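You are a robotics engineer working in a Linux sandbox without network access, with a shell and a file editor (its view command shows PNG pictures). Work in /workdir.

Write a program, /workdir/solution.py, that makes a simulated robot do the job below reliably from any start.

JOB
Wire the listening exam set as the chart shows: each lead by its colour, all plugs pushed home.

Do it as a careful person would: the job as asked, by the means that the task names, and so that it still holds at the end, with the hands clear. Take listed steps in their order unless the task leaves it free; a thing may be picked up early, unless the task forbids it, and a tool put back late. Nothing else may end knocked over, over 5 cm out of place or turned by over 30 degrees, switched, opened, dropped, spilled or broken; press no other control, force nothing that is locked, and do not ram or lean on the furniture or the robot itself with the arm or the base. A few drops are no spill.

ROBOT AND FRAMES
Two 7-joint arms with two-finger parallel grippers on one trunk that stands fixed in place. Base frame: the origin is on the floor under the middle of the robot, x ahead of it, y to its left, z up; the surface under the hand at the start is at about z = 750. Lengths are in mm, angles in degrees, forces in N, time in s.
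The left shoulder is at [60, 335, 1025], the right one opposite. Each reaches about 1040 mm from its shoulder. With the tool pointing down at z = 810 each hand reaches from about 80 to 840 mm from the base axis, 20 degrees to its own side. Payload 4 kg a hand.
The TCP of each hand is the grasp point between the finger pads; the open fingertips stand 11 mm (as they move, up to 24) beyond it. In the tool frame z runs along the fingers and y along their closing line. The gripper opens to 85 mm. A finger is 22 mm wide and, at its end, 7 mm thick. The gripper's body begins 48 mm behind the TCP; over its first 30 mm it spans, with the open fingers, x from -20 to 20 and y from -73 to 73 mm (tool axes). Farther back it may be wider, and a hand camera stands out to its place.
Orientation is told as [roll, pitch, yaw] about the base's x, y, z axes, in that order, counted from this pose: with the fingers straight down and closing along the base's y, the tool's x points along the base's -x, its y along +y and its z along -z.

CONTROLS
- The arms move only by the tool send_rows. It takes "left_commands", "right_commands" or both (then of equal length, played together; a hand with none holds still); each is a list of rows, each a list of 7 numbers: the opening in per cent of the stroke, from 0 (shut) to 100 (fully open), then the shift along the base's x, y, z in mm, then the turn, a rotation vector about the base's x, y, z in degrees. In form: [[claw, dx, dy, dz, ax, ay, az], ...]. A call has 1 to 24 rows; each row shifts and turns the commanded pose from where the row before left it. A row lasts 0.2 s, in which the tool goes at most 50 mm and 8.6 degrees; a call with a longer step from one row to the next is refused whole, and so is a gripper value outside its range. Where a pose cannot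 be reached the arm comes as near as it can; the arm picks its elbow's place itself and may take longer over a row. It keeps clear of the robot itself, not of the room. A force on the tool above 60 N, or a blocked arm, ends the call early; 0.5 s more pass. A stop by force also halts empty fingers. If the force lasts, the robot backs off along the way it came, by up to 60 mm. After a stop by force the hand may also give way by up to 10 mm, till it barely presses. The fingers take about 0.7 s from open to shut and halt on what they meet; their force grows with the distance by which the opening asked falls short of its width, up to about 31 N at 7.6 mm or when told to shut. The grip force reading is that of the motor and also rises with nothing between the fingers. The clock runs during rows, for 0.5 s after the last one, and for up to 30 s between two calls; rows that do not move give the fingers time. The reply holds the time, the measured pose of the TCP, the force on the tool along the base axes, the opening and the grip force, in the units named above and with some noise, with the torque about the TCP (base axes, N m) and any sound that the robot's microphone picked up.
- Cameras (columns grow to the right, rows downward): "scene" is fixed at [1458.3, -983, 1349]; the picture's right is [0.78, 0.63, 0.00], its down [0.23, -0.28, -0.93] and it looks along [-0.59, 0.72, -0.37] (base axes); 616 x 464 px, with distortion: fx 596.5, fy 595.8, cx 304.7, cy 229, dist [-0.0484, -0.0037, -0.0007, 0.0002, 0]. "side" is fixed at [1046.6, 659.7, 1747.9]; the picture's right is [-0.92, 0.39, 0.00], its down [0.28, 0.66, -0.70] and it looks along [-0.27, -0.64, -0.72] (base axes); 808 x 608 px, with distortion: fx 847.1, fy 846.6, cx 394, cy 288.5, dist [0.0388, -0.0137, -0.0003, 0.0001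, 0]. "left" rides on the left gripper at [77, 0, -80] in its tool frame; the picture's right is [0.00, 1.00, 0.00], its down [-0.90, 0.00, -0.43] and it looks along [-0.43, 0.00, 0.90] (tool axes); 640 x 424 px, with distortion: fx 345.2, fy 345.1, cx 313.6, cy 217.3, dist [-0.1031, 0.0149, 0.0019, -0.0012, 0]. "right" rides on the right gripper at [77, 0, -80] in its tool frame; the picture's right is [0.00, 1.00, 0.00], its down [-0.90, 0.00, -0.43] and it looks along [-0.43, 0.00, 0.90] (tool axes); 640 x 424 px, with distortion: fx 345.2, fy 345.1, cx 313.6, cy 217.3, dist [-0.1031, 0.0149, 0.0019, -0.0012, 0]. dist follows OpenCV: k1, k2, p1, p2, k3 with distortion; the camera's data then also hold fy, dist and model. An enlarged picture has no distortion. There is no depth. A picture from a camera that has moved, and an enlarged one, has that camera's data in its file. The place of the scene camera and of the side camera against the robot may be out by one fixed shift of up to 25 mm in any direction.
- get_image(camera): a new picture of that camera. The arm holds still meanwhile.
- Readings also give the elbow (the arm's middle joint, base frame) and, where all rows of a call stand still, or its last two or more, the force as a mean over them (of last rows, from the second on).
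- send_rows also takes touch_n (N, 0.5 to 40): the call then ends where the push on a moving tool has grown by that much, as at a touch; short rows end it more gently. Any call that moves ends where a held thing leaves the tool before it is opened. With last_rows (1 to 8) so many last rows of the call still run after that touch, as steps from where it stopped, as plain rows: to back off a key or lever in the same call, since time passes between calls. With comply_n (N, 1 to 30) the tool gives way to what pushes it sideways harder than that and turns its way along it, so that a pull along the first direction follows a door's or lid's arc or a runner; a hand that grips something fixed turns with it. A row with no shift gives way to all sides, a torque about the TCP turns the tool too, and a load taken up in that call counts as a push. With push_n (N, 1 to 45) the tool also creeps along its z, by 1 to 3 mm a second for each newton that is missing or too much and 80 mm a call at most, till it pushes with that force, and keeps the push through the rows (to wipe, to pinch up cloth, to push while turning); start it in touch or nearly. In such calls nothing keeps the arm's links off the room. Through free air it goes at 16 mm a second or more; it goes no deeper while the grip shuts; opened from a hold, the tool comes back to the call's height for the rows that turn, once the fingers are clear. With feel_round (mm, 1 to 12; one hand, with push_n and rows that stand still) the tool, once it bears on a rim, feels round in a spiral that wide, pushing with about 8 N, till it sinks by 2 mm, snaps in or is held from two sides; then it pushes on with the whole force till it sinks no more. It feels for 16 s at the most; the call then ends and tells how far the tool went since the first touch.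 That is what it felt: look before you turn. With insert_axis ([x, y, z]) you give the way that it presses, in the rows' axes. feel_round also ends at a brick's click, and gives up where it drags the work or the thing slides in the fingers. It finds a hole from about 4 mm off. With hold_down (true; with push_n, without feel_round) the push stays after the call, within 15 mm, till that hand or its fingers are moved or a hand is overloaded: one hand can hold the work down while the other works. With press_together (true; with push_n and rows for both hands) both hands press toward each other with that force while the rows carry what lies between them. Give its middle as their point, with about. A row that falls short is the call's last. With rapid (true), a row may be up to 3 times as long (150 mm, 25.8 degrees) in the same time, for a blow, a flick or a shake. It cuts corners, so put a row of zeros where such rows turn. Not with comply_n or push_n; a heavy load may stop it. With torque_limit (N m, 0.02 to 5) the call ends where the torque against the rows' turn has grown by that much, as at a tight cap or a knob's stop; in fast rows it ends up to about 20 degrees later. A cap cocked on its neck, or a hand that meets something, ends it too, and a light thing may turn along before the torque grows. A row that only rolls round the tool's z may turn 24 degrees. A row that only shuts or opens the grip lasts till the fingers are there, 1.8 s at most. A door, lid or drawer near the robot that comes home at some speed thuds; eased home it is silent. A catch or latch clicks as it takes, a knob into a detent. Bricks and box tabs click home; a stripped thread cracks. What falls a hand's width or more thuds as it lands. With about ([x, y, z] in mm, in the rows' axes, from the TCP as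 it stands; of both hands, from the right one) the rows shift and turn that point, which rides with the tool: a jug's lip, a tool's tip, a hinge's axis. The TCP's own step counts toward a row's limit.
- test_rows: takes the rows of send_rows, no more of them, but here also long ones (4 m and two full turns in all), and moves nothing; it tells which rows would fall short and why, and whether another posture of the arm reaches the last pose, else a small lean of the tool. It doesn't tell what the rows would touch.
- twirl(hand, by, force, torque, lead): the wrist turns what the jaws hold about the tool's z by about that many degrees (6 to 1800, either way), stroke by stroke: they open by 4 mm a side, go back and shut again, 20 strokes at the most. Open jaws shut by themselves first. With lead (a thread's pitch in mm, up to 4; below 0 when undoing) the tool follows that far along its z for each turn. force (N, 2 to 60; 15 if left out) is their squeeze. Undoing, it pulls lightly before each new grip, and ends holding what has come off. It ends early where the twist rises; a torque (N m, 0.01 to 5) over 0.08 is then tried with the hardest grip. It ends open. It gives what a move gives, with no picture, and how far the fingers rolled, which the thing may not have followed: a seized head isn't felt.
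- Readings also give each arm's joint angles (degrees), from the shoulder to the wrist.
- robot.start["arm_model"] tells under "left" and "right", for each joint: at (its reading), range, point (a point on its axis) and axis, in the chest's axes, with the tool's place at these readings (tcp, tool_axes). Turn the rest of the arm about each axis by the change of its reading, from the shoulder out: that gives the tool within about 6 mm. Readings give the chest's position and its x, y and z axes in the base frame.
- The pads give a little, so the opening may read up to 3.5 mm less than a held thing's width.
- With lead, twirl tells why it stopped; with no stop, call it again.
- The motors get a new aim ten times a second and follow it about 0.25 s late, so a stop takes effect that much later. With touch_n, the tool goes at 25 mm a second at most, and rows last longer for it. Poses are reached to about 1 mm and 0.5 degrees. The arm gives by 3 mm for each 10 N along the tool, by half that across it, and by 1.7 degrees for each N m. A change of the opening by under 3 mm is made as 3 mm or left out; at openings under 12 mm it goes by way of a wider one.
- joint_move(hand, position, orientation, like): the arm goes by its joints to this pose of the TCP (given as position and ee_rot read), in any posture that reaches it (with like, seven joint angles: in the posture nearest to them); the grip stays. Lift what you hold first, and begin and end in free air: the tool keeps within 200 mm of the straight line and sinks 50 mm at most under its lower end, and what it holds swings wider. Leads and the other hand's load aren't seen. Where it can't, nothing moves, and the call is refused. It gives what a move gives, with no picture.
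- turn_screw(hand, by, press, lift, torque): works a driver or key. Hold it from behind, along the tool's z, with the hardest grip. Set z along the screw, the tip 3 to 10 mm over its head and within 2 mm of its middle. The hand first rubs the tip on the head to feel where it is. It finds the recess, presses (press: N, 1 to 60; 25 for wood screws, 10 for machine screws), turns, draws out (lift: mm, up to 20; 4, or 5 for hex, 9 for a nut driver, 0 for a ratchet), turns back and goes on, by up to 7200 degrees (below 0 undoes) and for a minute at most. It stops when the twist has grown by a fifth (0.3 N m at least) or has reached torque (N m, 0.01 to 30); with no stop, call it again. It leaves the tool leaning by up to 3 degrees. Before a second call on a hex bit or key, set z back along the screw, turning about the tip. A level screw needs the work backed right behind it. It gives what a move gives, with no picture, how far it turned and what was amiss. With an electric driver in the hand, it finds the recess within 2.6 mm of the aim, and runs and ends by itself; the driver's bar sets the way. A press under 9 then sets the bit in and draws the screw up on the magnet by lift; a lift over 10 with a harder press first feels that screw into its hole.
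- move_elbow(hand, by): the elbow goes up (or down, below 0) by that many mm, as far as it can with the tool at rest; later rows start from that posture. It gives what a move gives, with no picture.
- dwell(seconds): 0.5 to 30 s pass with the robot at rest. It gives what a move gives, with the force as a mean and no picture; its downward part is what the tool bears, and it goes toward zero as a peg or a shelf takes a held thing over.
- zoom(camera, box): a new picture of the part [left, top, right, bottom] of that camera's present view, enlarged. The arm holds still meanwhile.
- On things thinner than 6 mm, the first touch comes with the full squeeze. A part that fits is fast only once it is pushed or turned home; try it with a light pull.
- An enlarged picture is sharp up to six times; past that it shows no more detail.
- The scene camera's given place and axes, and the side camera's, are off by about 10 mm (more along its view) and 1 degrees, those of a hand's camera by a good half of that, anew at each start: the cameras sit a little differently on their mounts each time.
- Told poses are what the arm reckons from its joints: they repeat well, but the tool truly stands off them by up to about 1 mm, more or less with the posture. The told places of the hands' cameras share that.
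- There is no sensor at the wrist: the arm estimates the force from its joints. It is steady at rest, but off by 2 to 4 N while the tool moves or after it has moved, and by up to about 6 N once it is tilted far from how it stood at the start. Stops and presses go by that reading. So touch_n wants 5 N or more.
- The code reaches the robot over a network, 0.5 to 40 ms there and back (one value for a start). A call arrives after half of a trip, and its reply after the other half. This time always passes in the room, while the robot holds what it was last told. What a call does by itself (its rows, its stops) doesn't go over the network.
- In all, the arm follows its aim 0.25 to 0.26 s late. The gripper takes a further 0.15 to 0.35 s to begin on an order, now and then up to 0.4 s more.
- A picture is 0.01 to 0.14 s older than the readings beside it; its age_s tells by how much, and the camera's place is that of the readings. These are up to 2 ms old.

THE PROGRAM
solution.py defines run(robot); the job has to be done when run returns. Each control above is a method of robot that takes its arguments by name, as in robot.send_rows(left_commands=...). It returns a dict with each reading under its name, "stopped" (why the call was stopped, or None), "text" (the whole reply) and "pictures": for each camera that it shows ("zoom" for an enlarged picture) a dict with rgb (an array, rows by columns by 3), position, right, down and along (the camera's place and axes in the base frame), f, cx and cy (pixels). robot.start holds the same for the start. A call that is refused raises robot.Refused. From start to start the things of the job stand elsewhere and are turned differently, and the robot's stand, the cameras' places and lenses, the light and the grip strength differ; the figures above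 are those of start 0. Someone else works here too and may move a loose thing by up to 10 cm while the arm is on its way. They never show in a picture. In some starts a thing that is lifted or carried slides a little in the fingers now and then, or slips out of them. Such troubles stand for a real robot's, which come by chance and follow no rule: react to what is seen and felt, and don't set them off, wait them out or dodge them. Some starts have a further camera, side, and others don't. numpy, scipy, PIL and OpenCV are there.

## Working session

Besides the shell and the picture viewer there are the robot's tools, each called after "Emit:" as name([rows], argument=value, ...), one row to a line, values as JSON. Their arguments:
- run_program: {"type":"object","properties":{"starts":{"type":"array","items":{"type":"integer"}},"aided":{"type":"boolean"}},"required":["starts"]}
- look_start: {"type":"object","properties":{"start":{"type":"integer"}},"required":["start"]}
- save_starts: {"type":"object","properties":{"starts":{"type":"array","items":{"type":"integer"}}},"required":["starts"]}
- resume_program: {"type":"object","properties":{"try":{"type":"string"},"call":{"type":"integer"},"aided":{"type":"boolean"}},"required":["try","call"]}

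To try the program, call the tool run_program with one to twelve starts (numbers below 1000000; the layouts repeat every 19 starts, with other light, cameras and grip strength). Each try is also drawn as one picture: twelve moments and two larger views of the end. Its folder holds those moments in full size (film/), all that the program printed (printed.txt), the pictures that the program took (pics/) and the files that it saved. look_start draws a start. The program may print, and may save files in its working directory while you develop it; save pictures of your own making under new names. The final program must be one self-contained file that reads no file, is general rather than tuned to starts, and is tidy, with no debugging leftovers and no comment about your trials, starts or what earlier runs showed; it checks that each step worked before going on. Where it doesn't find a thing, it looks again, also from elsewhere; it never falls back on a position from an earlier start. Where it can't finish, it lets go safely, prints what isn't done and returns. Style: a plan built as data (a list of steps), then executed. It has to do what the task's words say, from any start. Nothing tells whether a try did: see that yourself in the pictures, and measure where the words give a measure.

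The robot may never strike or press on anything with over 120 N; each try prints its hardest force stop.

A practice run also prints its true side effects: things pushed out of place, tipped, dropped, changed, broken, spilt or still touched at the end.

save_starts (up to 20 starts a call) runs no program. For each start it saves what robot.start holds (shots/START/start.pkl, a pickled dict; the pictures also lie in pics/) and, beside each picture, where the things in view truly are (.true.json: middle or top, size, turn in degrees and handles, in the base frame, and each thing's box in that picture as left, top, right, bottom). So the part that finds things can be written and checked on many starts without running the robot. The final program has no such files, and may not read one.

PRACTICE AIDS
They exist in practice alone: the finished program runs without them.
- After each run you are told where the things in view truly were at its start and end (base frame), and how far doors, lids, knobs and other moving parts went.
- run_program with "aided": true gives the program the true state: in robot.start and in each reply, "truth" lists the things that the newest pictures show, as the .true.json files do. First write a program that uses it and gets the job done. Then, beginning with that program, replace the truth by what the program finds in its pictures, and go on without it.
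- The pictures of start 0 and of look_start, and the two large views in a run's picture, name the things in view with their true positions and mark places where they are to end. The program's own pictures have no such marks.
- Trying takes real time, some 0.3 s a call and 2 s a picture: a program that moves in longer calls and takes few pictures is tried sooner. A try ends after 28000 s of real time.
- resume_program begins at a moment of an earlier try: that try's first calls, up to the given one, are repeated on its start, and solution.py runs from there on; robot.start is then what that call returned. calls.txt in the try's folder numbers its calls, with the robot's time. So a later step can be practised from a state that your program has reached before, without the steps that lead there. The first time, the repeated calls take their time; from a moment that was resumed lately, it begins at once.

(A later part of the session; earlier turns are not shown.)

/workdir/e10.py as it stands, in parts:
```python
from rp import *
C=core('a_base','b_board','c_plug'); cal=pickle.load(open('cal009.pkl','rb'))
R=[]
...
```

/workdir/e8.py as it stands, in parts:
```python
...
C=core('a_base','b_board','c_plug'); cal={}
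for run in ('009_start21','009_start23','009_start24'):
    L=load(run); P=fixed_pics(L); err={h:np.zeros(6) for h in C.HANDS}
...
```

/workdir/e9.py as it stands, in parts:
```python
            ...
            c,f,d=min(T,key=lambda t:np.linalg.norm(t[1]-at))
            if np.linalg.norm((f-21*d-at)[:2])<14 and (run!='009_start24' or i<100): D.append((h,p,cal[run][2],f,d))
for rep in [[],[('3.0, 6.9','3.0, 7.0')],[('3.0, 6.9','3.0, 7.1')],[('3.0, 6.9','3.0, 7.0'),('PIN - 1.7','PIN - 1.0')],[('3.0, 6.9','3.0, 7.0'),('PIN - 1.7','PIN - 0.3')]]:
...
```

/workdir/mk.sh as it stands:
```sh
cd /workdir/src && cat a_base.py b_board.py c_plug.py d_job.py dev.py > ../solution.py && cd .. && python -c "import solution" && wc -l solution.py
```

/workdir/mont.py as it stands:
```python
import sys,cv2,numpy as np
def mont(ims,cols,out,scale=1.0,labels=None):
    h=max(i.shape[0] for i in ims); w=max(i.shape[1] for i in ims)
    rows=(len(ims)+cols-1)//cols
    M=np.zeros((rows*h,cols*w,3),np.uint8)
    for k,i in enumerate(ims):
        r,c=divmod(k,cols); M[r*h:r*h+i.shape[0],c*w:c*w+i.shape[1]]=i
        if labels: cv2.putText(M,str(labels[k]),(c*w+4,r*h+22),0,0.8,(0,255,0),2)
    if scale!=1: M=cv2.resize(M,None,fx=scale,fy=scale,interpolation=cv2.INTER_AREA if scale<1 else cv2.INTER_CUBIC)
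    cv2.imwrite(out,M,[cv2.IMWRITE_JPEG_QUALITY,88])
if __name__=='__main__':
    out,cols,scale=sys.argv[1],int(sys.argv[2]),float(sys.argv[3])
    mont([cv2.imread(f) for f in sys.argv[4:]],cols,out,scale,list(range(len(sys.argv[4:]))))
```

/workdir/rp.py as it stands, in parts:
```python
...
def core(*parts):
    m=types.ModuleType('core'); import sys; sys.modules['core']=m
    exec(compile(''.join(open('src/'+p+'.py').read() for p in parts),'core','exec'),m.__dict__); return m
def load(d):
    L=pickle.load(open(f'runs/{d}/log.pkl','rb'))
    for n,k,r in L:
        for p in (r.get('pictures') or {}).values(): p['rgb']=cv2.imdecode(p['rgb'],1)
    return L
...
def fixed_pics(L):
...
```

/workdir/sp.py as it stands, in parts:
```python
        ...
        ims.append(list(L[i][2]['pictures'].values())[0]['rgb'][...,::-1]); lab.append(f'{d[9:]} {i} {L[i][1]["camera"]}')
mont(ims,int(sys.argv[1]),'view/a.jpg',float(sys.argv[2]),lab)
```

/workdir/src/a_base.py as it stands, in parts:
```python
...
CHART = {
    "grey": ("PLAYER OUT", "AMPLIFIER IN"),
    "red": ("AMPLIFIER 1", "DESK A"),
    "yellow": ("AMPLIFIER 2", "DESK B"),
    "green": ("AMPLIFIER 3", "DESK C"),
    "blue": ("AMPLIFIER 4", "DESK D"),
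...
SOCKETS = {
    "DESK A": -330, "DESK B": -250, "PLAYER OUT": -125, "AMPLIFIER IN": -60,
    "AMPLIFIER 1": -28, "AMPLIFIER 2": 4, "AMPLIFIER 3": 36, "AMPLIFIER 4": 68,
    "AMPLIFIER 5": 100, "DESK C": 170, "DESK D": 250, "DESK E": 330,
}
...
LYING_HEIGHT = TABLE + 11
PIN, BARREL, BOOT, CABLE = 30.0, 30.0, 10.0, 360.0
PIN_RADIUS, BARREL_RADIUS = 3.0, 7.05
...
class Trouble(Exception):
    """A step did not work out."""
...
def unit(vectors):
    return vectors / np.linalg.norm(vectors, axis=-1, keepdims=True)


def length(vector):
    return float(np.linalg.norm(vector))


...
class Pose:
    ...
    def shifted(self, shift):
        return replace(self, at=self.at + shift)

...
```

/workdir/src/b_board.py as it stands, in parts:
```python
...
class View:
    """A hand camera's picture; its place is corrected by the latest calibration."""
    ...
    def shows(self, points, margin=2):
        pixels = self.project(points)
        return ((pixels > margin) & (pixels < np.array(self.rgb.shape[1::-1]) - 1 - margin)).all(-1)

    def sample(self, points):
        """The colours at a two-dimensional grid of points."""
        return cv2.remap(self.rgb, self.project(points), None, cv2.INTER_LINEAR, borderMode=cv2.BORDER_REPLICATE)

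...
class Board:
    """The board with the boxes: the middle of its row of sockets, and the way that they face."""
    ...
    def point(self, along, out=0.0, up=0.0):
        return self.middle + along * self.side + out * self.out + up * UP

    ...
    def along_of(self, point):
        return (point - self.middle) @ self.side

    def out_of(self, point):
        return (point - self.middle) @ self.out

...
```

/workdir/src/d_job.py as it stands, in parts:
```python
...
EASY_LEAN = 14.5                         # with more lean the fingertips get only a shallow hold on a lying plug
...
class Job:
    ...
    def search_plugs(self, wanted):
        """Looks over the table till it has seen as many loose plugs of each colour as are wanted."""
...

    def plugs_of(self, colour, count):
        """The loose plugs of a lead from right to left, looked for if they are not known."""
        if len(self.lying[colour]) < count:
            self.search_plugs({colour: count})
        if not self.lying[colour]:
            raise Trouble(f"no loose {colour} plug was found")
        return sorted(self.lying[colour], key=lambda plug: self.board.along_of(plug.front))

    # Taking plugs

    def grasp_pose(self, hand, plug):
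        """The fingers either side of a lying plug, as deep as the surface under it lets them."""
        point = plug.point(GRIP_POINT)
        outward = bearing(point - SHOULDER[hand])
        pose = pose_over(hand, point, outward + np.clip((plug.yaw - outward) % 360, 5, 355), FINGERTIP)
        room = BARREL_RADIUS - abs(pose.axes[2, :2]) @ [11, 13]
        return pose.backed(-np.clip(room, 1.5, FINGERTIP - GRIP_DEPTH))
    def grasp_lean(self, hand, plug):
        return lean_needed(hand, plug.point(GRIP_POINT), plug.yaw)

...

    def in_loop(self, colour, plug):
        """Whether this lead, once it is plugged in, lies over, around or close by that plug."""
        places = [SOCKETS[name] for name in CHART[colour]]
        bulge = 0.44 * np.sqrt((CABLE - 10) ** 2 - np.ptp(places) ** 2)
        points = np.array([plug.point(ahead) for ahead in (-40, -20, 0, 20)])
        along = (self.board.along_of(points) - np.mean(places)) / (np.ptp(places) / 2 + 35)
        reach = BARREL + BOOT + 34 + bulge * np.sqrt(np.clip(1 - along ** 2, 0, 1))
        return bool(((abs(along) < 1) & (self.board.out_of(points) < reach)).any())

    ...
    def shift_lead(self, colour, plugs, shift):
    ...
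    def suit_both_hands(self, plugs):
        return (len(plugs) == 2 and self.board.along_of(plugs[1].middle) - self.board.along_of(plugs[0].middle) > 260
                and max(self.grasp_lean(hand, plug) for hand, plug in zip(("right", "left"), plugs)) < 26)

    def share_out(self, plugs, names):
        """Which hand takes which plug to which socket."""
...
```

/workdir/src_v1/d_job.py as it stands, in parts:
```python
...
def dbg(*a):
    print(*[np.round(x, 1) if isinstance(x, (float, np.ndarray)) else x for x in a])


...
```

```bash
                        lambda hand: self.facing(hand, places[hand], 105, 115),
                        lambda hand: self.waiting_pose(hand, places[hand])):
            if self.still_holding():
                arms.move(step=20, within=5, **{hand: pose_of(hand) for hand in self.held})

    def seat(self, hand, name):
        """Sets the held plug about half way into its socket and lets go of it."""
        arms, board = self.arms, self.board
        for aside, above in RETRIES:
            arms.move(step=20, **{hand: self.waiting_pose(hand, SOCKETS[name])})
            view = arms.look(hand, HELD_BOX)
            if hand not in self.still_holding():
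                return
            self.see_held(hand, view)
            arms.move(step=12, **{hand: self.aim_pose(hand, board.point(SOCKETS[name], STAND_OFF))})
            view = arms.look(hand, HELD_BOX)
            if hand not in self.still_holding():
                return
            self.see_held(hand, view, doubtful=True)
            sighted = sight_socket(view, board, name, 6)
            socket = board.socket(name) if sighted is None else view.at_height(sighted, board.middle[2])
            dbg(" socket", name, sighted is not None, socket - board.socket(name))
            if self.slide_in(hand, socket + aside * board.side + above * UP):
                self.let_go(hand)
                self.seated.add(name)
                self.see_plugged(hand, name, PIN - SEATED)
                return
        raise Trouble(f"the plug would not enter {name}")

    def slide_in(self, hand, socket):
        """Feeds the pin into the socket in short steps, and backs out if it meets the box instead."""
        arms, out = self.arms, self.board.out
        arms.move(step=5, within=1.0, **{hand: self.aim_pose(hand, socket + 5 * out)})
        idle = None
        trace = []  # dev
        for _ in range(22):
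            error = socket - self.held_plug(hand).point(PIN)
            depth = error @ out
            arms.nudge(hand, 0.6 * (error - depth * out) * (depth < 0) - 2.2 * out)
            idle = arms.force(hand) @ out if idle is None else idle
            push, depth = arms.force(hand) @ out - idle, (socket - self.held_plug(hand).point(PIN)) @ out
            trace.append(f"{depth:.0f}:{push:.0f}")  # dev
            if depth >= SEATED or push > (9 if depth < 4 else 18 if depth < 12 else 12) or not self.holds(hand):
                break
        dbg(" slide", *trace)
        if depth >= 12:
            return True
        arms.nudge(hand, (max(depth, 0) + 14) * out, rows=3)
        return False

    def plug_in(self, colour):
        """Sets whatever is still loose of this lead into its sockets."""
        for _ in range(2):
            names = sorted(set(CHART[colour]) - self.seated, key=SOCKETS.get)
            if not names:
                return
            self.check_board(names)
            shares = self.share_out(self.plugs_of(colour, len(names)), names)
            for hand, (plug, name) in shares.items():
                self.bound_for[hand] = name
                if OTHER[hand] not in shares:
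                    self.hop(**{OTHER[hand]: self.aside(OTHER[hand], plug.front, self.board.socket(name))})
            self.pick(colour, {hand: plug for hand, (plug, name) in shares.items()})
            self.carry()
            for hand in self.still_holding():
                if len(shares) == 2 and OTHER[hand] not in self.held:
                    along = SIDE[hand] * max(SIDE[hand] * SOCKETS[shares[hand][1]] - HANDS_APART, -400)
                    self.hop(**{OTHER[hand]: self.facing(OTHER[hand], along, 40, 75)})
                self.seat(hand, shares[hand][1])
        if not self.seated >= set(CHART[colour]):
            raise Trouble("a plug is still loose")

    # Pushing home

    def see_plugged(self, hand, name, gap):
        """The plug that sits in this socket, as the hand's camera shows it."""
        view = self.arms.look(hand, HOVER_BOX if self.arms.pose(hand).at[2] > SOCKET_HEIGHT + 30 else HELD_BOX)
        plug = fit_plug(view, Plug(self.board.point(SOCKETS[name], gap), -self.board.out), 4, 2, 1.5, 3, 3)
        dbg(" plugged", name, plug.front - self.board.socket(name), wrap(plug.yaw - 180), plug.rise, round(plug.score, 2))
        if plug.score < 0.4 and name not in self.home:
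            self.seated.discard(name)
            raise Trouble(f"the plug did not stay in {name}")
        return plug

    def brace_pose(self, hand, along):
        """The fingertips on the nearest box top beside that place, with the hand leaning away from it."""
        places = [np.clip(along + SIDE[hand] * BRACE_DISTANCE, *top) for top in BOX_TOPS]
        for place in places[::SIDE[hand]]:
            if (place - along) * SIDE[hand] >= BRACE_DISTANCE:
                with suppress(Trouble):
                    return pose_over(hand, self.board.point(place, -16, BOX_HEIGHT - SOCKET_HEIGHT), self.board.yaw + 180,
                                     FINGERTIP, SIDE[hand] * np.arange(15, 33.0), [0])
        raise Trouble(f"the {hand} hand cannot hold the board down")

    def press(self, hand):
        """Pushes straight toward the boxes till the plug snaps home, rocking it where it sticks."""
        arms, board = self.arms, self.board
        start, idle, snaps, stuck = arms.pose(hand), arms.force(hand), arms.snaps, 0
        trace = []  # dev
        for _ in range(50):
            pose, force = arms.pose(hand), arms.force(hand) - idle
            gone, push, limit = pose.at - start.at, force @ board.out, min(18 + 0.7 * stuck, 28)
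            trace.append(f"{-gone @ board.out:.0f}:{push:.0f}")  # dev
            if arms.snaps > snaps or -gone @ board.out > 30:
                break
            steer = 0.25 * force - 0.7 * (gone - np.clip(gone, -0.4, 0.4))
            if push > limit - 2:
                aside, up = ROCKING[stuck % len(ROCKING)]
                steer, stuck = steer + 1.5 * (aside * board.side + up * UP), stuck + 1
            shift = steer - (steer @ board.out + np.clip((limit - push) / 1.5, -1, 2)) * board.out
            arms.send({hand: [[*shift, *0.7 * (start.lean - pose.lean)]]})
        dbg(" push", arms.snaps - snaps, arms.width(hand), arms.force(OTHER[hand]), *trace)
        arms.nudge(hand, (max(push, 0) / 1.5 + 3) * board.out, rows=3)
        return arms.snaps > snaps

    def push_home(self, name):
        """Pushes a seated plug home by the shoulder of its barrel while the other hand holds the board down."""
        if name in self.home or name not in self.seated:
            return
        arms, board, along = self.arms, self.board, SOCKETS[name]
        hand = "left" if along > SOCKETS["AMPLIFIER 5"] else "right"
        helper = OTHER[hand]
        brace = self.brace_pose(helper, along)
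        standby = brace.shifted(SIDE[helper] * 80 * board.side + 35 * UP)
        self.hop(**{helper: standby, hand: pose_over(hand, board.point(along, 45, 25), board.yaw + 180, GRIP_DEPTH, pitches=[0])})
        plug = self.see_plugged(hand, name, PIN - SEATED)
        arms.claw[helper] = 0
        for behind in (15, 20):
            point = np.append(plug.point(-BARREL - behind)[:2], board.middle[2])
            arms.move(step=10, **{hand: pose_over(hand, point, board.yaw + 180, 12, pitches=[0])})
            arms.grip(**{hand: CLAW_BOOT})
            if arms.width(hand) < 11.5:
                break
            arms.grip(**{hand: CLAW_PLUG})
        else:
            raise Trouble(f"the fingers did not get behind the plug in {name}")
        arms.move(step=25, **{helper: brace.shifted(14 * UP)})
        arms.nudge(helper, -12 * UP, rows=2)
        arms.nudge(helper, np.zeros(3), rows=4, push_n=40, hold_down=True,
                   insert_axis=(0.3 * board.out + 0.2 * SIDE[helper] * board.side - UP).tolist())
        if self.press(hand):
            self.home.add(name)
        arms.nudge(helper, 25 * UP, rows=2)
        arms.claw[hand] = CLAW_PLUG
        arms.move(within=8, **{helper: standby, hand: arms.pose(hand)})
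        plug = self.see_plugged(hand, name, 0)
        if name not in self.home:
            raise Trouble(f"the plug in {name} did not snap home")
        if plug.score > PLUG_SEEN and board.out_of(plug.front) < -3:
            self.board = board.shoved(along, board.out_of(plug.front))

    # Coming clear

    def put_down(self, hand):
        """Lays the held plug on a clear spot, as near to its socket as this hand reaches with ease."""
        arms, board, other = self.arms, self.board, OTHER[hand]
        here, socket = self.held_plug(hand), board.socket(self.bound_for.get(hand, "AMPLIFIER 3"))

        def cost(plug):
            crowded = (sum(self.in_loop(colour, plug) for colour in CHART if self.seated >= set(CHART[colour]))
                       + sum(length(plug.middle - lying.middle) < 60 for plugs in self.lying.values() for lying in plugs)
                       + 5 * (other in self.held and SIDE[hand] * board.along_of(plug.middle) < SIDE[hand] * board.along_of(arms.pose(other).at) + HANDS_APART))
            return length(plug.middle - socket) + 150 * crowded + 40 * max(self.grasp_lean(hand, plug) - 10, 0)

        if here.middle[2] > LYING_HEIGHT + 15:
            place = min((Plug(board.point(along, out, LYING_HEIGHT - SOCKET_HEIGHT), -board.out)
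                         for along in range(-360, 361, 30) for out in (95, 125, 155)), key=cost)
            if other not in self.held:
                self.hop(**{other: self.aside(other, here.middle, place.middle)})
            over = pose_over(hand, place.point(GRIP_POINT) + (4 + 0.7 * abs(self.held[hand].rise)) * UP, board.yaw + 180, GRIP_DEPTH)
            self.rise(hand)
            arms.move(step=20, within=5, **{hand: self.raised(hand, over)})
            arms.move(step=10, within=8, **{hand: over})
        self.let_go(hand)

    def come_clear(self):
        """Frees both hands and lifts them off the work."""
        for hand in self.still_holding():
            try:
                self.put_down(hand)
            except Trouble:
                self.let_go(hand)
        self.rise(*HANDS)

    def withdraw(self):
        self.hop(**{hand: self.facing(hand, SIDE[hand] * 250, 60, 150) for hand in HANDS})


@dataclass
class Step:
    title: str
    action: object
    arguments: tuple = ()
    tries: int = 2


def wiring_plan(job):
    """The leads nearest to the board come first, so that none has to be drawn from under another."""
    order = sorted(CHART, key=lambda colour: np.mean([job.board.out_of(plug.front) for plug in job.lying[colour]] or [np.inf]))
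    plan = []
    for index, colour in enumerate(order):
        plan += [Step(f"bring the {colour} lead into reach", job.clear_lead, (colour, order[:index], True))]
        plan += [Step(f"move the {later} lead out of the way", job.make_room, (colour, later, order[:order.index(later)]))
                 for later in order[index + 1:]]
        plan += [Step(f"plug in the {colour} lead", job.plug_in, (colour,), 4)]
        plan += [Step(f"push home at {name}", job.push_home, (name,), 3) for name in CHART[colour]]
    return plan


def execute(job, plan):
    """Carries out the steps, coming clear and trying again where one fails; tells whether all worked."""
    def attempt(title, action, *arguments):
        try:
            action(*arguments)
            return True
        except (Trouble, job.arms.robot.Refused) as trouble:
            print(f"{title}: {trouble}")
            return False

    worked = True
    for step in plan:
        for _ in range(step.tries):
            if not step.title.startswith(("move", "bring")): dbg("==", step.title, job.arms.readings["clock"])  # dev
            if attempt(step.title, step.action, *step.arguments):
                break
            attempt("come clear", job.come_clear)
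        else:
            worked = False
    return worked


def run(robot):
    job = Job(robot)
    if execute(job, [Step("unfold the arms", job.unfold), Step("find the board", job.calibrate_cameras)]):
        execute(job, [Step("find the leads", job.find_leads)])
        execute(job, wiring_plan(job))
        execute(job, [Step("withdraw", job.withdraw)])
    print("not done:", set(SOCKETS) - job.home)
E
python - <<'E'
s=open('/workdir/src/d_job.py').read()
s=s.replace('''    def shift_lead(self, colour, plugs, shift):''','''    def make_room(self, colour, later, earlier):
        if any(self.in_loop(colour, plug) for plug in self.lying[later]):
            self.clear_lead(later, earlier, False)

    def shift_lead(self, colour, plugs, shift):''')
open('/workdir/src/d_job.py','w').write(s)
s=open('/workdir/src/c_plug.py').read()
s=s.replace('def distinct(plugs):','def distinct(plugs, apart=12):').replace('other.middle) > 12','other.middle) > apart').replace('return distinct(found)','return distinct(found)')
open('/workdir/src/c_plug.py','w').write(s)
s=open('/workdir/src/a_base.py').read()
s=s.replace('from dataclasses import','from contextlib import suppress\nfrom dataclasses import').replace('self.yaw = {hand: 180.0 for hand in HANDS}','self.yaw = {hand: 0.0 for hand in HANDS}')
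s=s.replace('''        for _ in range(3):
            self.travel(goals, step)''','''        for _ in range(3 if goals else 0):
            self.travel(goals, step)''')
open('/workdir/src/a_base.py','w').write(s)
s=open('/workdir/src/dev.py').read()
s=s.replace('class _Rec:','''def dbg(*a):
    print(*[np.round(x, 1) if isinstance(x, (float, np.ndarray)) else x for x in a])
class _Rec:''').replace('"draw"','"shift"')
open('/workdir/src/dev.py','w').write(s)
E
sh mk.sh
cat > e12.py <<'E'
from rp import *
import time
C=core('a_base','b_board','c_plug','d_job'); C.dbg=lambda *a:None
cal=pickle.load(open('cal008.pkl','rb'))
for s in cal:
    L=pickle.load(open(f'runs/008_start{s}/log.pkl','rb')); T=truth_plugs(L[0][2]['truth'])
    j=C.Job(types.SimpleNamespace(start=L[0][2],Refused=KeyError)); j.board=C.Board(cal[s][0],cal[s][1])
    for c,f,d in T: j.lying[c].append(C.Plug(f,d))
    o=[]
    def shift(colour,plugs,shift):
        j.lying[colour]=[p.shifted(shift) for p in plugs.values()]; o.append(f'{colour} {shift[:2].round()} lean {[round(j.grasp_lean(h,p)) for h,p in plugs.items()]}->{[round(j.grasp_lean(h,p.shifted(shift))) for h,p in plugs.items()]}')
    j.shift_lead=shift; t=time.time()
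    for st in C.wiring_plan(j):
        if st.title.startswith(('bring','move')): st.action(*st.arguments)
    print(s,j.board.middle.round(),round(time.time()-t,1),*o,sep=' | ')
    print('   ',[ (round(j.board.along_of(b.backed(-24).at))-a,round(C.length(b.lean))) for a in C.SOCKETS.values() for b in [j.brace_pose('right' if a>100 else 'left',a)]])
E
python e12.py
```

```text
1176 solution.py
20 | [ 578. -100.  791.] | 1.3 | white [  3. 260.] lean [0, 0]->[0, 0] | green [  2. 160.] lean [0, 0]->[0, 0] | grey [  2. 140.] lean [0, 2]->[0, 0]
    [(79, 30), (79, 16), (79, 15), (79, 15), (79, 15), (79, 15), (124, 15), (92, 15), (79, 15), (-79, 15), (-79, 15), (-79, 15)]
21 | [ 569. -112.  791.] | 1.4 | white [  -0. -170.] lean [0, 0]->[0, 7] | green [  0. 130.] lean [0, 0]->[0, 0] | grey [  0. 110.] lean [0, 1]->[0, 0]
    [(79, 31), (79, 17), (79, 15), (79, 15), (79, 15), (79, 15), (124, 15), (92, 15), (79, 15), (-79, 15), (-79, 15), (-79, 15)]
22 | [620. -49. 791.] | 3.7 | white [   1. -150.] lean [0, 0]->[0, 8] | green [ -1. 140.] lean [0, 0]->[5, 0] | grey [ -0. 120.] lean [3, 7]->[7, 3] | yellow [-50.  60.] lean [14, 20]->[8, 8]
    [(79, 29), (79, 15), (79, 15), (79, 15), (79, 15), (79, 15), (124, 15), (92, 15), (79, 15), (-79, 15), (-79, 15), (-79, 15)]
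23 | [ 625. -120.  791.] | 3.1 | white [  0. 240.] lean [0, 0]->[0, 0] | green [  0. 130.] lean [0, 2]->[0, 0] | grey [  0. 130.] lean [2, 9]->[5, 4] | yellow [-50. 191.] lean [14, 22]->[10, 6]
    [(155, 29), (79, 28), (79, 15), (79, 15), (79, 15), (79, 15), (124, 15), (92, 15), (79, 15), (-79, 15), (-79, 15), (-79, 15)]
24 | [627.   1. 791.] | 3.1 | white [  0. 260.] lean [0, 0]->[8, 0] | green [  0. 160.] lean [0, 0]->[9, 0] | grey [  0. 150.] lean [4, 5]->[12, 2] | yellow [-25.  20.] lean [15, 17]->[12, 12]
    [(79, 21), (79, 15), (79, 15), (79, 15), (79, 15), (79, 15), (124, 15), (92, 15), (79, 15), (-79, 15), (-79, 15), (-79, 22)]
27 | [627.  -0. 791.] | 3.2 | white [  0. 260.] lean [0, 0]->[8, 0] | green [  0. 160.] lean [0, 0]->[9, 0] | grey [  0. 140.] lean [4, 5]->[10, 2] | yellow [-25.  20.] lean [15, 17]->[12, 12]
    [(79, 21), (79, 15), (79, 15), (79, 15), (79, 15), (79, 15), (124, 15), (92, 15), (79, 15), (-79, 15), (-79, 15), (-79, 21)]
30 | [577. -49. 791.] | 1.1 | white [  0. 260.] lean [0, 0]->[0, 0] | green [  0. 160.] lean [0, 0]->[0, 0] | grey [  0. 150.] lean [0, 0]->[0, 0]
    [(79, 21), (79, 15), (79, 15), (79, 15), (79, 15), (79, 15), (124, 15), (92, 15), (79, 15), (-79, 15), (-79, 15), (-79, 15)]
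31 | [ 578. -100.  791.] | 1.1 | white [  0. 260.] lean [0, 0]->[0, 0] | green [  0. 160.] lean [0, 0]->[0, 0] | grey [  0. 150.] lean [0, 1]->[0, 0]
    [(79, 30), (79, 16), (79, 15), (79, 15), (79, 15), (79, 15), (124, 15), (92, 15), (79, 15), (-79, 15), (-79, 15), (-79, 15)]
```

```bash
cd /workdir && ls runs/009_start21/film runs/009_start24/film && cat > e13.py <<'E'
from rp import *
C=core('a_base','b_board','c_plug'); cal=pickle.load(open('cal009.pkl','rb'))
ims=[]
for run,idx in (('009_start24',(450,451,533)),('009_start21',(538,539,570))):
    L=load(run); P={i:(h,p) for i,h,p,r,b in fixed_pics(L)}; m,y,err=cal[run]; B=C.Board(m,y)
    for i in idx:
        while i not in P: i-=1
        v=C.View(*P[i],err); a,o=np.meshgrid(np.arange(-400,400,1.),np.arange(0,280,1.))
        g=m+a[...,None]*B.side+o[...,None]*B.out+(756-m[2])*C.UP
        im=(v.sample(g)*v.shows(g)[...,None])[...,::-1].astype('u1').copy()
        for k in range(50,280,50): cv2.line(im,(0,k),(800,k),(255,0,255),1); cv2.putText(im,str(k),(0,k),0,.4,(0,255,0))
        for k in range(-300,400,100): cv2.putText(im,str(k),(400+k-8,275),0,.4,(0,255,0))
        ims.append(im)
cv2.imwrite('view/a.jpg',np.vstack([np.hstack([ims[i],ims[i+3]]) for i in range(3)]))
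E
python e13.py
```

```text
runs/009_start21/film:
00_0s.png
01_42s.png
02_84s.png
03_121s.png
04_167s.png
05_231s.png
06_319s.png
07_437s.png
08_600s.png
09_704s.png
10_824s.png
11_937s.png

runs/009_start24/film:
00_0s.png
01_42s.png
02_72s.png
03_109s.png
04_152s.png
05_215s.png
06_267s.png
07_367s.png
08_502s.png
09_651s.png
10_722s.png
11_817s.png
```

View /workdir/view/a.jpg

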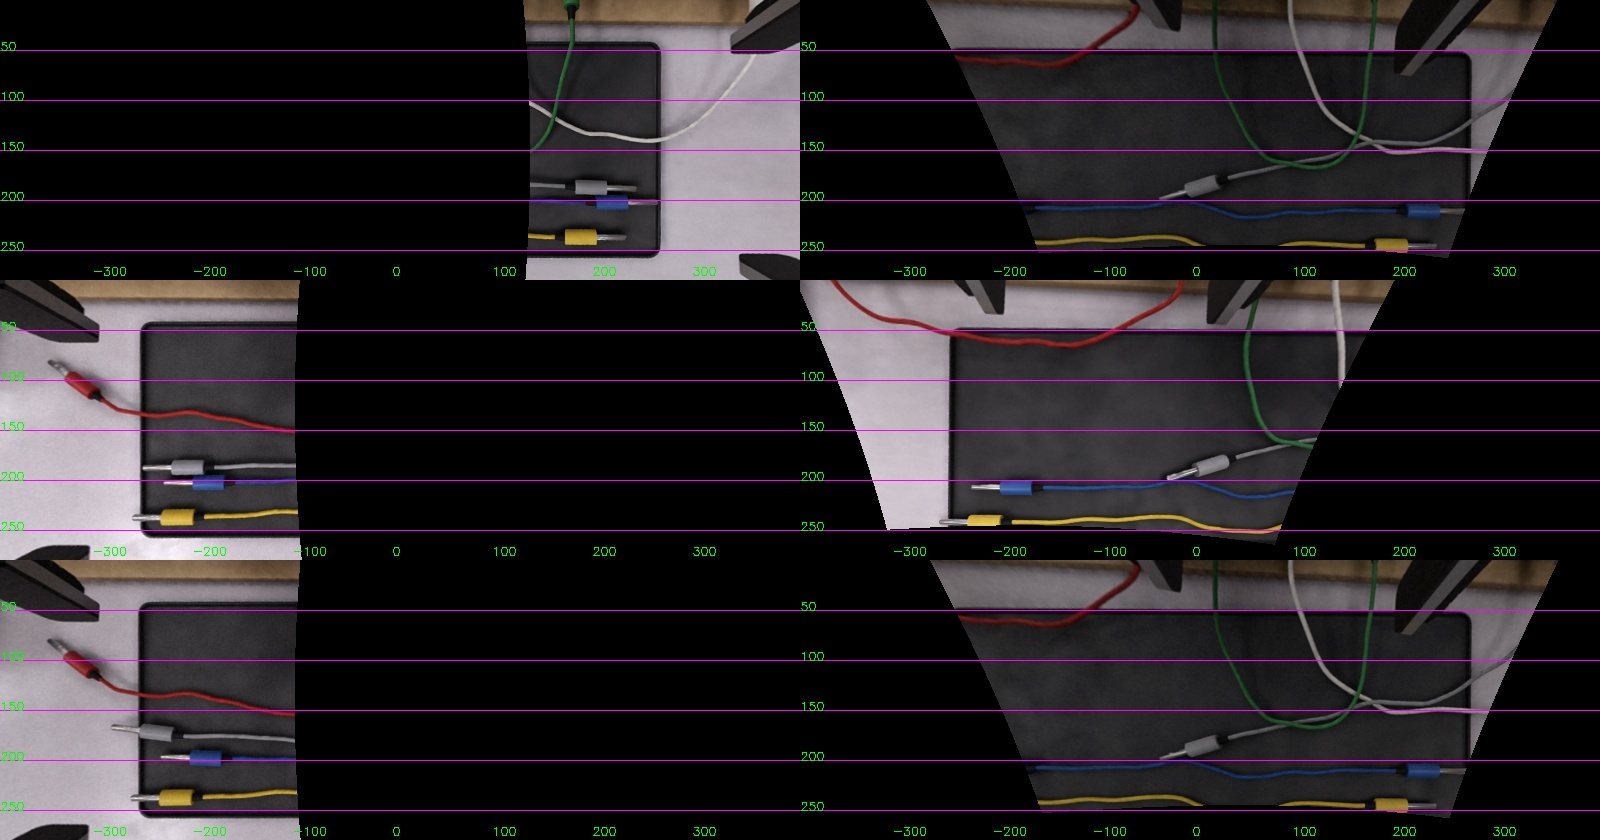

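```bash
cd /workdir && python - <<'E'
s=open('src/d_job.py').read()
a=s.index('    def in_loop'); b=s.index('    def shift_lead')
s=s[:a]+'''    def overlap(self, colour, points, margin):
        """How far these points lie inside the loop that a lead makes once it is plugged in."""
        places = [SOCKETS[name] for name in CHART[colour]]
        bulge = 0.46 * np.sqrt(LOOP_LENGTH ** 2 - np.ptp(places) ** 2)
        along = (self.board.along_of(points) - np.mean(places)) / (np.ptp(places) / 2 + margin)
        reach = BARREL + BOOT + margin + bulge * np.sqrt(np.clip(1 - along ** 2, 0, 1))
        return max(((reach - self.board.out_of(points)) * (abs(along) < 1)).max(), 0)

    def in_loop(self, colour, plug):
        return self.overlap(colour, np.array([plug.point(ahead) for ahead in (-40, -20, 0, 15)]), 22) > 0

    def clear_lead(self, colour, earlier, inward):
        """Shifts a lying lead lengthwise, and perhaps inward, out of the earlier leads' loops and into easy reach."""
        def cost(shift):
            right, left = (plug.shifted(shift) for plug in plugs.values())
            if any(self.in_loop(other, plug) for other in earlier for plug in (right, left)):
                return np.inf
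            covered = sum(self.overlap(other, np.linspace(right.front, left.front, 30), 15) for other in earlier)
            lean = max(self.grasp_lean("right", right), self.grasp_lean("left", left))
            return length(shift) + 8 * covered + 20 * max(lean - 11, 0)

        plugs = dict(zip(("right", "left"), self.lying_in_order(colour)))
        if self.suit_both_hands(list(plugs.values())):
            lengthwise = unit((plugs["left"].front - plugs["right"].front) * [1, 1, 0])
            shift = min((along * lengthwise - out * self.board.out
                         for along in sorted(range(-180, 181, 10), key=abs) for out in inward), key=cost)
            dbg("shift", colour, shift, cost(shift))
            if shift.any():
                self.shift_lead(colour, plugs, shift)

    def bring_into_reach(self, colour, earlier):
        if any(self.grasp_lean(hand, plug) > EASY_LEAN for hand, plug in zip(("right", "left"), self.lying_in_order(colour))):
            self.clear_lead(colour, earlier, (0, 25, 50))

    def make_room(self, colour, later, earlier):
        if any(self.in_loop(colour, plug) for plug in self.lying[later]):
            self.clear_lead(later, earlier, (0,))

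'''+s[b:]
a=s.index('    def plugs_of'); b=s.index('    # Taking plugs')
s=s[:a]+'''    def lying_in_order(self, colour):
        return sorted(self.lying[colour], key=lambda plug: self.board.along_of(plug.front))

    def recall_lead(self, colour):
        """Looks for a lead's loose plugs, unless their places are known."""
        count = len(set(CHART[colour]) - self.seated)
        if len(self.lying[colour]) < count:
            self.search_plugs({colour: count})

'''+s[b:]
s=s.replace('''            shares = self.share_out(self.plugs_of(colour, len(names)), names)
''','''            self.recall_lead(colour)
            if not self.lying[colour]:
                raise Trouble(f"no loose {colour} plug was found")
            shares = self.share_out(self.lying_in_order(colour), names)
''')
s=s.replace('''    def bring_into_reach(self, colour, earlier):
''','''    def bring_into_reach(self, colour, earlier):
        self.recall_lead(colour)
''').replace('''    def make_room(self, colour, later, earlier):
''','''    def make_room(self, colour, later, earlier):
        self.recall_lead(later)
''')
s=s.replace('job.clear_lead, (colour, order[:index], True))','job.bring_into_reach, (colour, order[:index]))')
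open('src/d_job.py','w').write(s)
s=open('src/a_base.py').read()
s=s.replace("PIN, BARREL, BOOT, CABLE = 30.0, 30.0, 10.0, 360.0","PIN, BARREL, BOOT = 30.0, 30.0, 10.0\nLOOP_LENGTH = 315.0                      # of a plugged cable, seen from above")
open('src/a_base.py','w').write(s)
E
sh mk.sh; python e12.py | grep -v "^    "
```

```text
1188 solution.py
20 | [ 578. -100.  791.] | 0.8 | white [ -1. -80.] lean [0, 0]->[0, 0] | green [  -2. -140.] lean [0, 0]->[0, 4]
21 | [ 569. -112.  791.] | 0.5 | green [  -0. -140.] lean [0, 0]->[0, 4]
22 | [620. -49. 791.] | 2.7 | green [   1. -120.] lean [0, 0]->[0, 7] | yellow [-50.  20.] lean [14, 20]->[7, 9]
23 | [ 625. -120.  791.] | 2.9 | white [ -0. -10.] lean [0, 0]->[0, 0] | green [  -0. -160.] lean [0, 2]->[0, 14] | yellow [-25. 100.] lean [14, 22]->[11, 12]
24 | [627.   1. 791.] | 2.8 | white [ -0. -60.] lean [0, 0]->[0, 0] | green [  -0. -140.] lean [0, 0]->[0, 4] | yellow [-25.  20.] lean [15, 17]->[12, 12]
27 | [627.  -0. 791.] | 2.8 | white [ -0. -60.] lean [0, 0]->[0, 0] | green [  -0. -140.] lean [0, 0]->[0, 4] | yellow [-25.  20.] lean [15, 17]->[12, 12]
30 | [577. -49. 791.] | 0.8 | white [ -0. -60.] lean [0, 0]->[0, 0] | green [  -0. -140.] lean [0, 0]->[0, 0]
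31 | [ 578. -100.  791.] | 0.8 | white [ -0. -70.] lean [0, 0]->[0, 0] | green [  -0. -140.] lean [0, 0]->[0, 4]
```

```bash
cd /workdir && sed -i 's/LOOP_LENGTH = 315.0/LOOP_LENGTH = 310.0/' src/a_base.py && sed -i 's/bulge = 0.46/bulge = 0.47/' src/d_job.py && sh mk.sh && python e12.py | grep -v "^    " | cut -c1-150; python -m pyflakes solution.py 2>&1 | head
```

```text
1188 solution.py
20 | [ 578. -100.  791.] | 0.5 | green [  -2. -140.] lean [0, 0]->[0, 4]
21 | [ 569. -112.  791.] | 0.5 | green [  -0. -130.] lean [0, 0]->[0, 2]
22 | [620. -49. 791.] | 2.7 | green [   1. -120.] lean [0, 0]->[0, 7] | yellow [-50.  20.] lean [14, 20]->[7, 9]
23 | [ 625. -120.  791.] | 2.3 | green [  -0. -160.] lean [0, 2]->[0, 14] | yellow [-25. 100.] lean [14, 22]->[11, 12]
24 | [627.   1. 791.] | 2.3 | green [  -0. -140.] lean [0, 0]->[0, 4] | yellow [-25.  20.] lean [15, 17]->[12, 12]
27 | [627.  -0. 791.] | 2.3 | green [  -0. -140.] lean [0, 0]->[0, 4] | yellow [-25.  20.] lean [15, 17]->[12, 12]
30 | [577. -49. 791.] | 0.5 | green [  -0. -140.] lean [0, 0]->[0, 0]
31 | [ 578. -100.  791.] | 0.4 | green [  -0. -140.] lean [0, 0]->[0, 4]
python3.13: No module named pyflakes
```

Emit:
run_program(starts=[39,42,43,44], aided=true)

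```text
start 39: the program ran to its end; ended at 960 s after 997 calls; force stops 0; side effects: none; picture: runs/015_start39/film.png
truly, at the start (base frame, mm): grey lead middle [746.0, -110.0, 757.0]; grey plug middle [744.0, -320.0, 761.0], turned -179.0 degrees; grey plug middle [749.0, 100.0, 761.0], turned -3.0 degrees; red lead middle [645.0, -84.0, 757.0]; red plug middle [642.0, -294.0, 761.0], turned -5.0 degrees; red plug middle [647.0, 126.0, 761.0], turned -109.0 degrees; yellow lead middle [814.0, -121.0, 757.0]; yellow plug middle [812.0, -331.0, 762.0], turned -96.0 degrees; yellow plug middle [817.0, 89.0, 761.0], turned -3.0 degrees; green lead middle [713.0, -75.0, 757.0]; green plug middle [710.0, -285.0, 761.0], turned -9.0 degrees; green plug middle [715.0, 135.0, 762.0], turned -105.0 degrees; blue lead middle [781.0, -91.0, 757.0]; blue plug middle [778.0, -301.0, 761.0], turned -179.0 degrees; blue plug middle [783.0, 119.0, 761.0], turned -3.0 degrees; white lead middle [678.0, -124.0, 757.0]
truly, at the end (base frame, mm): grey lead middle [693.0, -188.0, 772.0]; grey plug middle [577.0, -225.0, 791.0], turned 109.0 degrees; grey plug middle [577.0, -160.0, 791.0], turned 88.0 degrees; red lead middle [651.0, -280.0, 777.0]; red plug middle [577.0, -430.0, 791.0], turned 99.0 degrees; red plug middle [578.0, -129.0, 791.0], turned 87.0 degrees; yellow lead middle [673.0, -222.0, 779.0]; yellow plug middle [577.0, -350.0, 791.0], turned 96.0 degrees; yellow plug middle [578.0, -96.0, 791.0], turned 88.0 degrees; green lead middle [707.0, 4.0, 765.0]; green plug middle [613.0, -72.0, 767.0], turned 105.0 degrees; green plug middle [579.0, 70.0, 791.0], turned -82.0 degrees; blue lead middle [687.0, 62.0, 775.0]; blue plug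 middle [577.0, -32.0, 791.0], turned 102.0 degrees; blue plug middle [578.0, 150.0, 791.0], turned 82.0 degrees; white lead middle [678.0, 117.0, 773.0]
[447] push home at AMPLIFIER 3: the plug in AMPLIFIER 3 did not snap home
[514] push home at AMPLIFIER 3: the plug in AMPLIFIER 3 did not snap home
[547] push home at AMPLIFIER 3: the plug in AMPLIFIER 3 did not snap home
[998] not done: {'AMPLIFIER 3'}

start 42: the program ran to its end; ended at 918 s after 928 calls; force stops 0; side effects: none; picture: runs/015_start42/film.png
truly, at the start (base frame, mm): grey lead middle [794.0, -110.0, 757.0]; grey plug middle [794.0, -320.0, 761.0], turned -178.0 degrees; grey plug middle [794.0, 100.0, 761.0], turned -2.0 degrees; red lead middle [692.0, -85.0, 757.0]; red plug middle [692.0, -295.0, 761.0], turned -4.0 degrees; red plug middle [692.0, 125.0, 761.0], turned -108.0 degrees; yellow lead middle [862.0, -120.0, 757.0]; yellow plug middle [862.0, -330.0, 762.0], turned -95.0 degrees; yellow plug middle [862.0, 90.0, 761.0], turned -2.0 degrees; green lead middle [760.0, -75.0, 757.0]; green plug middle [760.0, -285.0, 761.0], turned -8.0 degrees; green plug middle [760.0, 135.0, 762.0], turned -104.0 degrees; blue lead middle [828.0, -90.0, 757.0]; blue plug middle [828.0, -300.0, 761.0], turned -178.0 degrees; blue plug middle [828.0, 120.0, 761.0], turned -2.0 degrees; white lead middle [726.0, -125.0, 757.0]
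truly, at the end (base frame, mm): grey lead middle [743.0, -209.0, 773.0]; grey plug middle [626.0, -245.0, 791.0], turned 93.0 degrees; grey plug middle [627.0, -180.0, 791.0], turned 89.0 degrees; red lead middle [699.0, -300.0, 777.0]; red plug middle [624.0, -450.0, 791.0], turned -94.0 degrees; red plug middle [626.0, -148.0, 791.0], turned 88.0 degrees; yellow lead middle [722.0, -241.0, 780.0]; yellow plug middle [625.0, -369.0, 791.0], turned 92.0 degrees; yellow plug middle [626.0, -116.0, 791.0], turned 89.0 degrees; green lead middle [740.0, -13.0, 772.0]; green plug middle [626.0, -84.0, 791.0], turned -91.0 degrees; green plug middle [627.0, 50.0, 791.0], turned -87.0 degrees; blue lead middle [737.0, 42.0, 774.0]; blue plug middle [627.0, -52.0, 791.0], turned 92.0 degrees; blue plug middle [628.0, 130.0, 791.0], turned 86.0 degrees; white lead middle [727.0, 96.0, 771.0]
[439] push home at AMPLIFIER 3: the plug in AMPLIFIER 3 did not snap home
[929] not done: set()

start 43: the program ran to its end; ended at 862 s after 853 calls; force stops 0; side effects: none; picture: runs/015_start43/film.png
truly, at the start (base frame, mm): grey lead middle [794.0, -10.0, 757.0]; grey plug middle [794.0, -220.0, 761.0], turned -178.0 degrees; grey plug middle [794.0, 200.0, 761.0], turned -2.0 degrees; red lead middle [692.0, 15.0, 757.0]; red plug middle [692.0, -195.0, 761.0], turned -4.0 degrees; red plug middle [692.0, 225.0, 761.0], turned -108.0 degrees; yellow lead middle [862.0, -20.0, 757.0]; yellow plug middle [862.0, -230.0, 762.0], turned -95.0 degrees; yellow plug middle [862.0, 190.0, 761.0], turned -2.0 degrees; green lead middle [760.0, 25.0, 757.0]; green plug middle [760.0, -185.0, 761.0], turned -8.0 degrees; green plug middle [760.0,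 235.0, 762.0], turned -104.0 degrees; blue lead middle [828.0, 10.0, 757.0]; blue plug middle [828.0, -200.0, 761.0], turned -178.0 degrees; blue plug middle [828.0, 220.0, 761.0], turned -2.0 degrees; white lead middle [726.0, -25.0, 757.0]
truly, at the end (base frame, mm): grey lead middle [749.0, -88.0, 772.0]; grey plug middle [633.0, -125.0, 791.0], turned 93.0 degrees; grey plug middle [632.0, -60.0, 791.0], turned 88.0 degrees; red lead middle [706.0, -179.0, 777.0]; red plug middle [632.0, -330.0, 791.0], turned -126.0 degrees; red plug middle [632.0, -28.0, 791.0], turned 13.0 degrees; yellow lead middle [729.0, -121.0, 779.0]; yellow plug middle [633.0, -250.0, 791.0], turned 93.0 degrees; yellow plug middle [633.0, 4.0, 791.0], turned 89.0 degrees; green lead middle [746.0, 108.0, 772.0]; green plug middle [632.0, 36.0, 791.0], turned 99.0 degrees; green plug middle [633.0, 170.0, 791.0], turned -85.0 degrees; blue lead middle [742.0, 162.0, 775.0]; blue plug middle [632.0, 68.0, 791.0], turned 92.0 degrees; blue plug middle [633.0, 250.0, 791.0], turned 77.0 degrees; white lead middle [733.0, 217.0, 773.0]
[854] not done: set()

start 44: the program ran to its end; ended at 1006 s after 1036 calls; force stops 1, the hardest at 78 N; side effects: none; picture: runs/015_start44/film.png
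truly, at the start (base frame, mm): grey lead middle [744.0, -60.0, 757.0]; grey plug middle [744.0, -270.0, 761.0], turned -178.0 degrees; grey plug middle [744.0, 150.0, 761.0], turned -2.0 degrees; red lead middle [642.0, -35.0, 757.0]; red plug middle [642.0, -245.0, 761.0], turned -4.0 degrees; red plug middle [642.0, 175.0, 761.0], turned -108.0 degrees; yellow lead middle [812.0, -70.0, 757.0]; yellow plug middle [812.0, -280.0, 762.0], turned -95.0 degrees; yellow plug middle [812.0, 140.0, 761.0], turned -2.0 degrees; green lead middle [710.0, -25.0, 757.0]; green plug middle [710.0, -235.0, 761.0], turned -8.0 degrees; green plug middle [710.0, 185.0, 762.0], turned -104.0 degrees; blue lead middle [778.0, -40.0, 757.0]; blue plug middle [778.0, -250.0, 761.0], turned -178.0 degrees; blue plug middle [778.0, 170.0, 761.0], turned -2.0 degrees; white lead middle [676.0, -75.0, 757.0]
truly, at the end (base frame, mm): grey lead middle [696.0, -140.0, 772.0]; grey plug middle [580.0, -176.0, 791.0], turned -163.0 degrees; grey plug middle [581.0, -111.0, 791.0], turned -67.0 degrees; red lead middle [684.0, -235.0, 767.0]; red plug middle [581.0, -381.0, 791.0], turned 104.0 degrees; red plug middle [659.0, -45.0, 761.0], turned 43.0 degrees; yellow lead middle [677.0, -171.0, 779.0]; yellow plug middle [581.0, -300.0, 791.0], turned 91.0 degrees; yellow plug middle [581.0, -47.0, 791.0], turned 88.0 degrees; green lead middle [706.0, 42.0, 766.0]; green plug middle [610.0, -27.0, 766.0], turned -85.0 degrees; green plug middle [581.0, 119.0, 791.0], turned -89.0 degrees; blue lead middle [691.0, 110.0, 776.0]; blue plug middle [581.0, 17.0, 791.0], turned 109.0 degrees; blue plug middle [581.0, 199.0, 791.0], turned 86.0 degrees; white lead middle [682.0, 167.0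, 773.0]
[144] push home at AMPLIFIER 1: the plug in AMPLIFIER 1 did not snap home
[150] push home at AMPLIFIER 1: the plug did not stay in AMPLIFIER 1
[463] push home at AMPLIFIER 3: the plug in AMPLIFIER 3 did not snap home
[530] push home at AMPLIFIER 3: the plug in AMPLIFIER 3 did not snap home
[597] push home at AMPLIFIER 3: the plug in AMPLIFIER 3 did not snap home
[1037] not done: {'AMPLIFIER 1', 'AMPLIFIER 3'}
```

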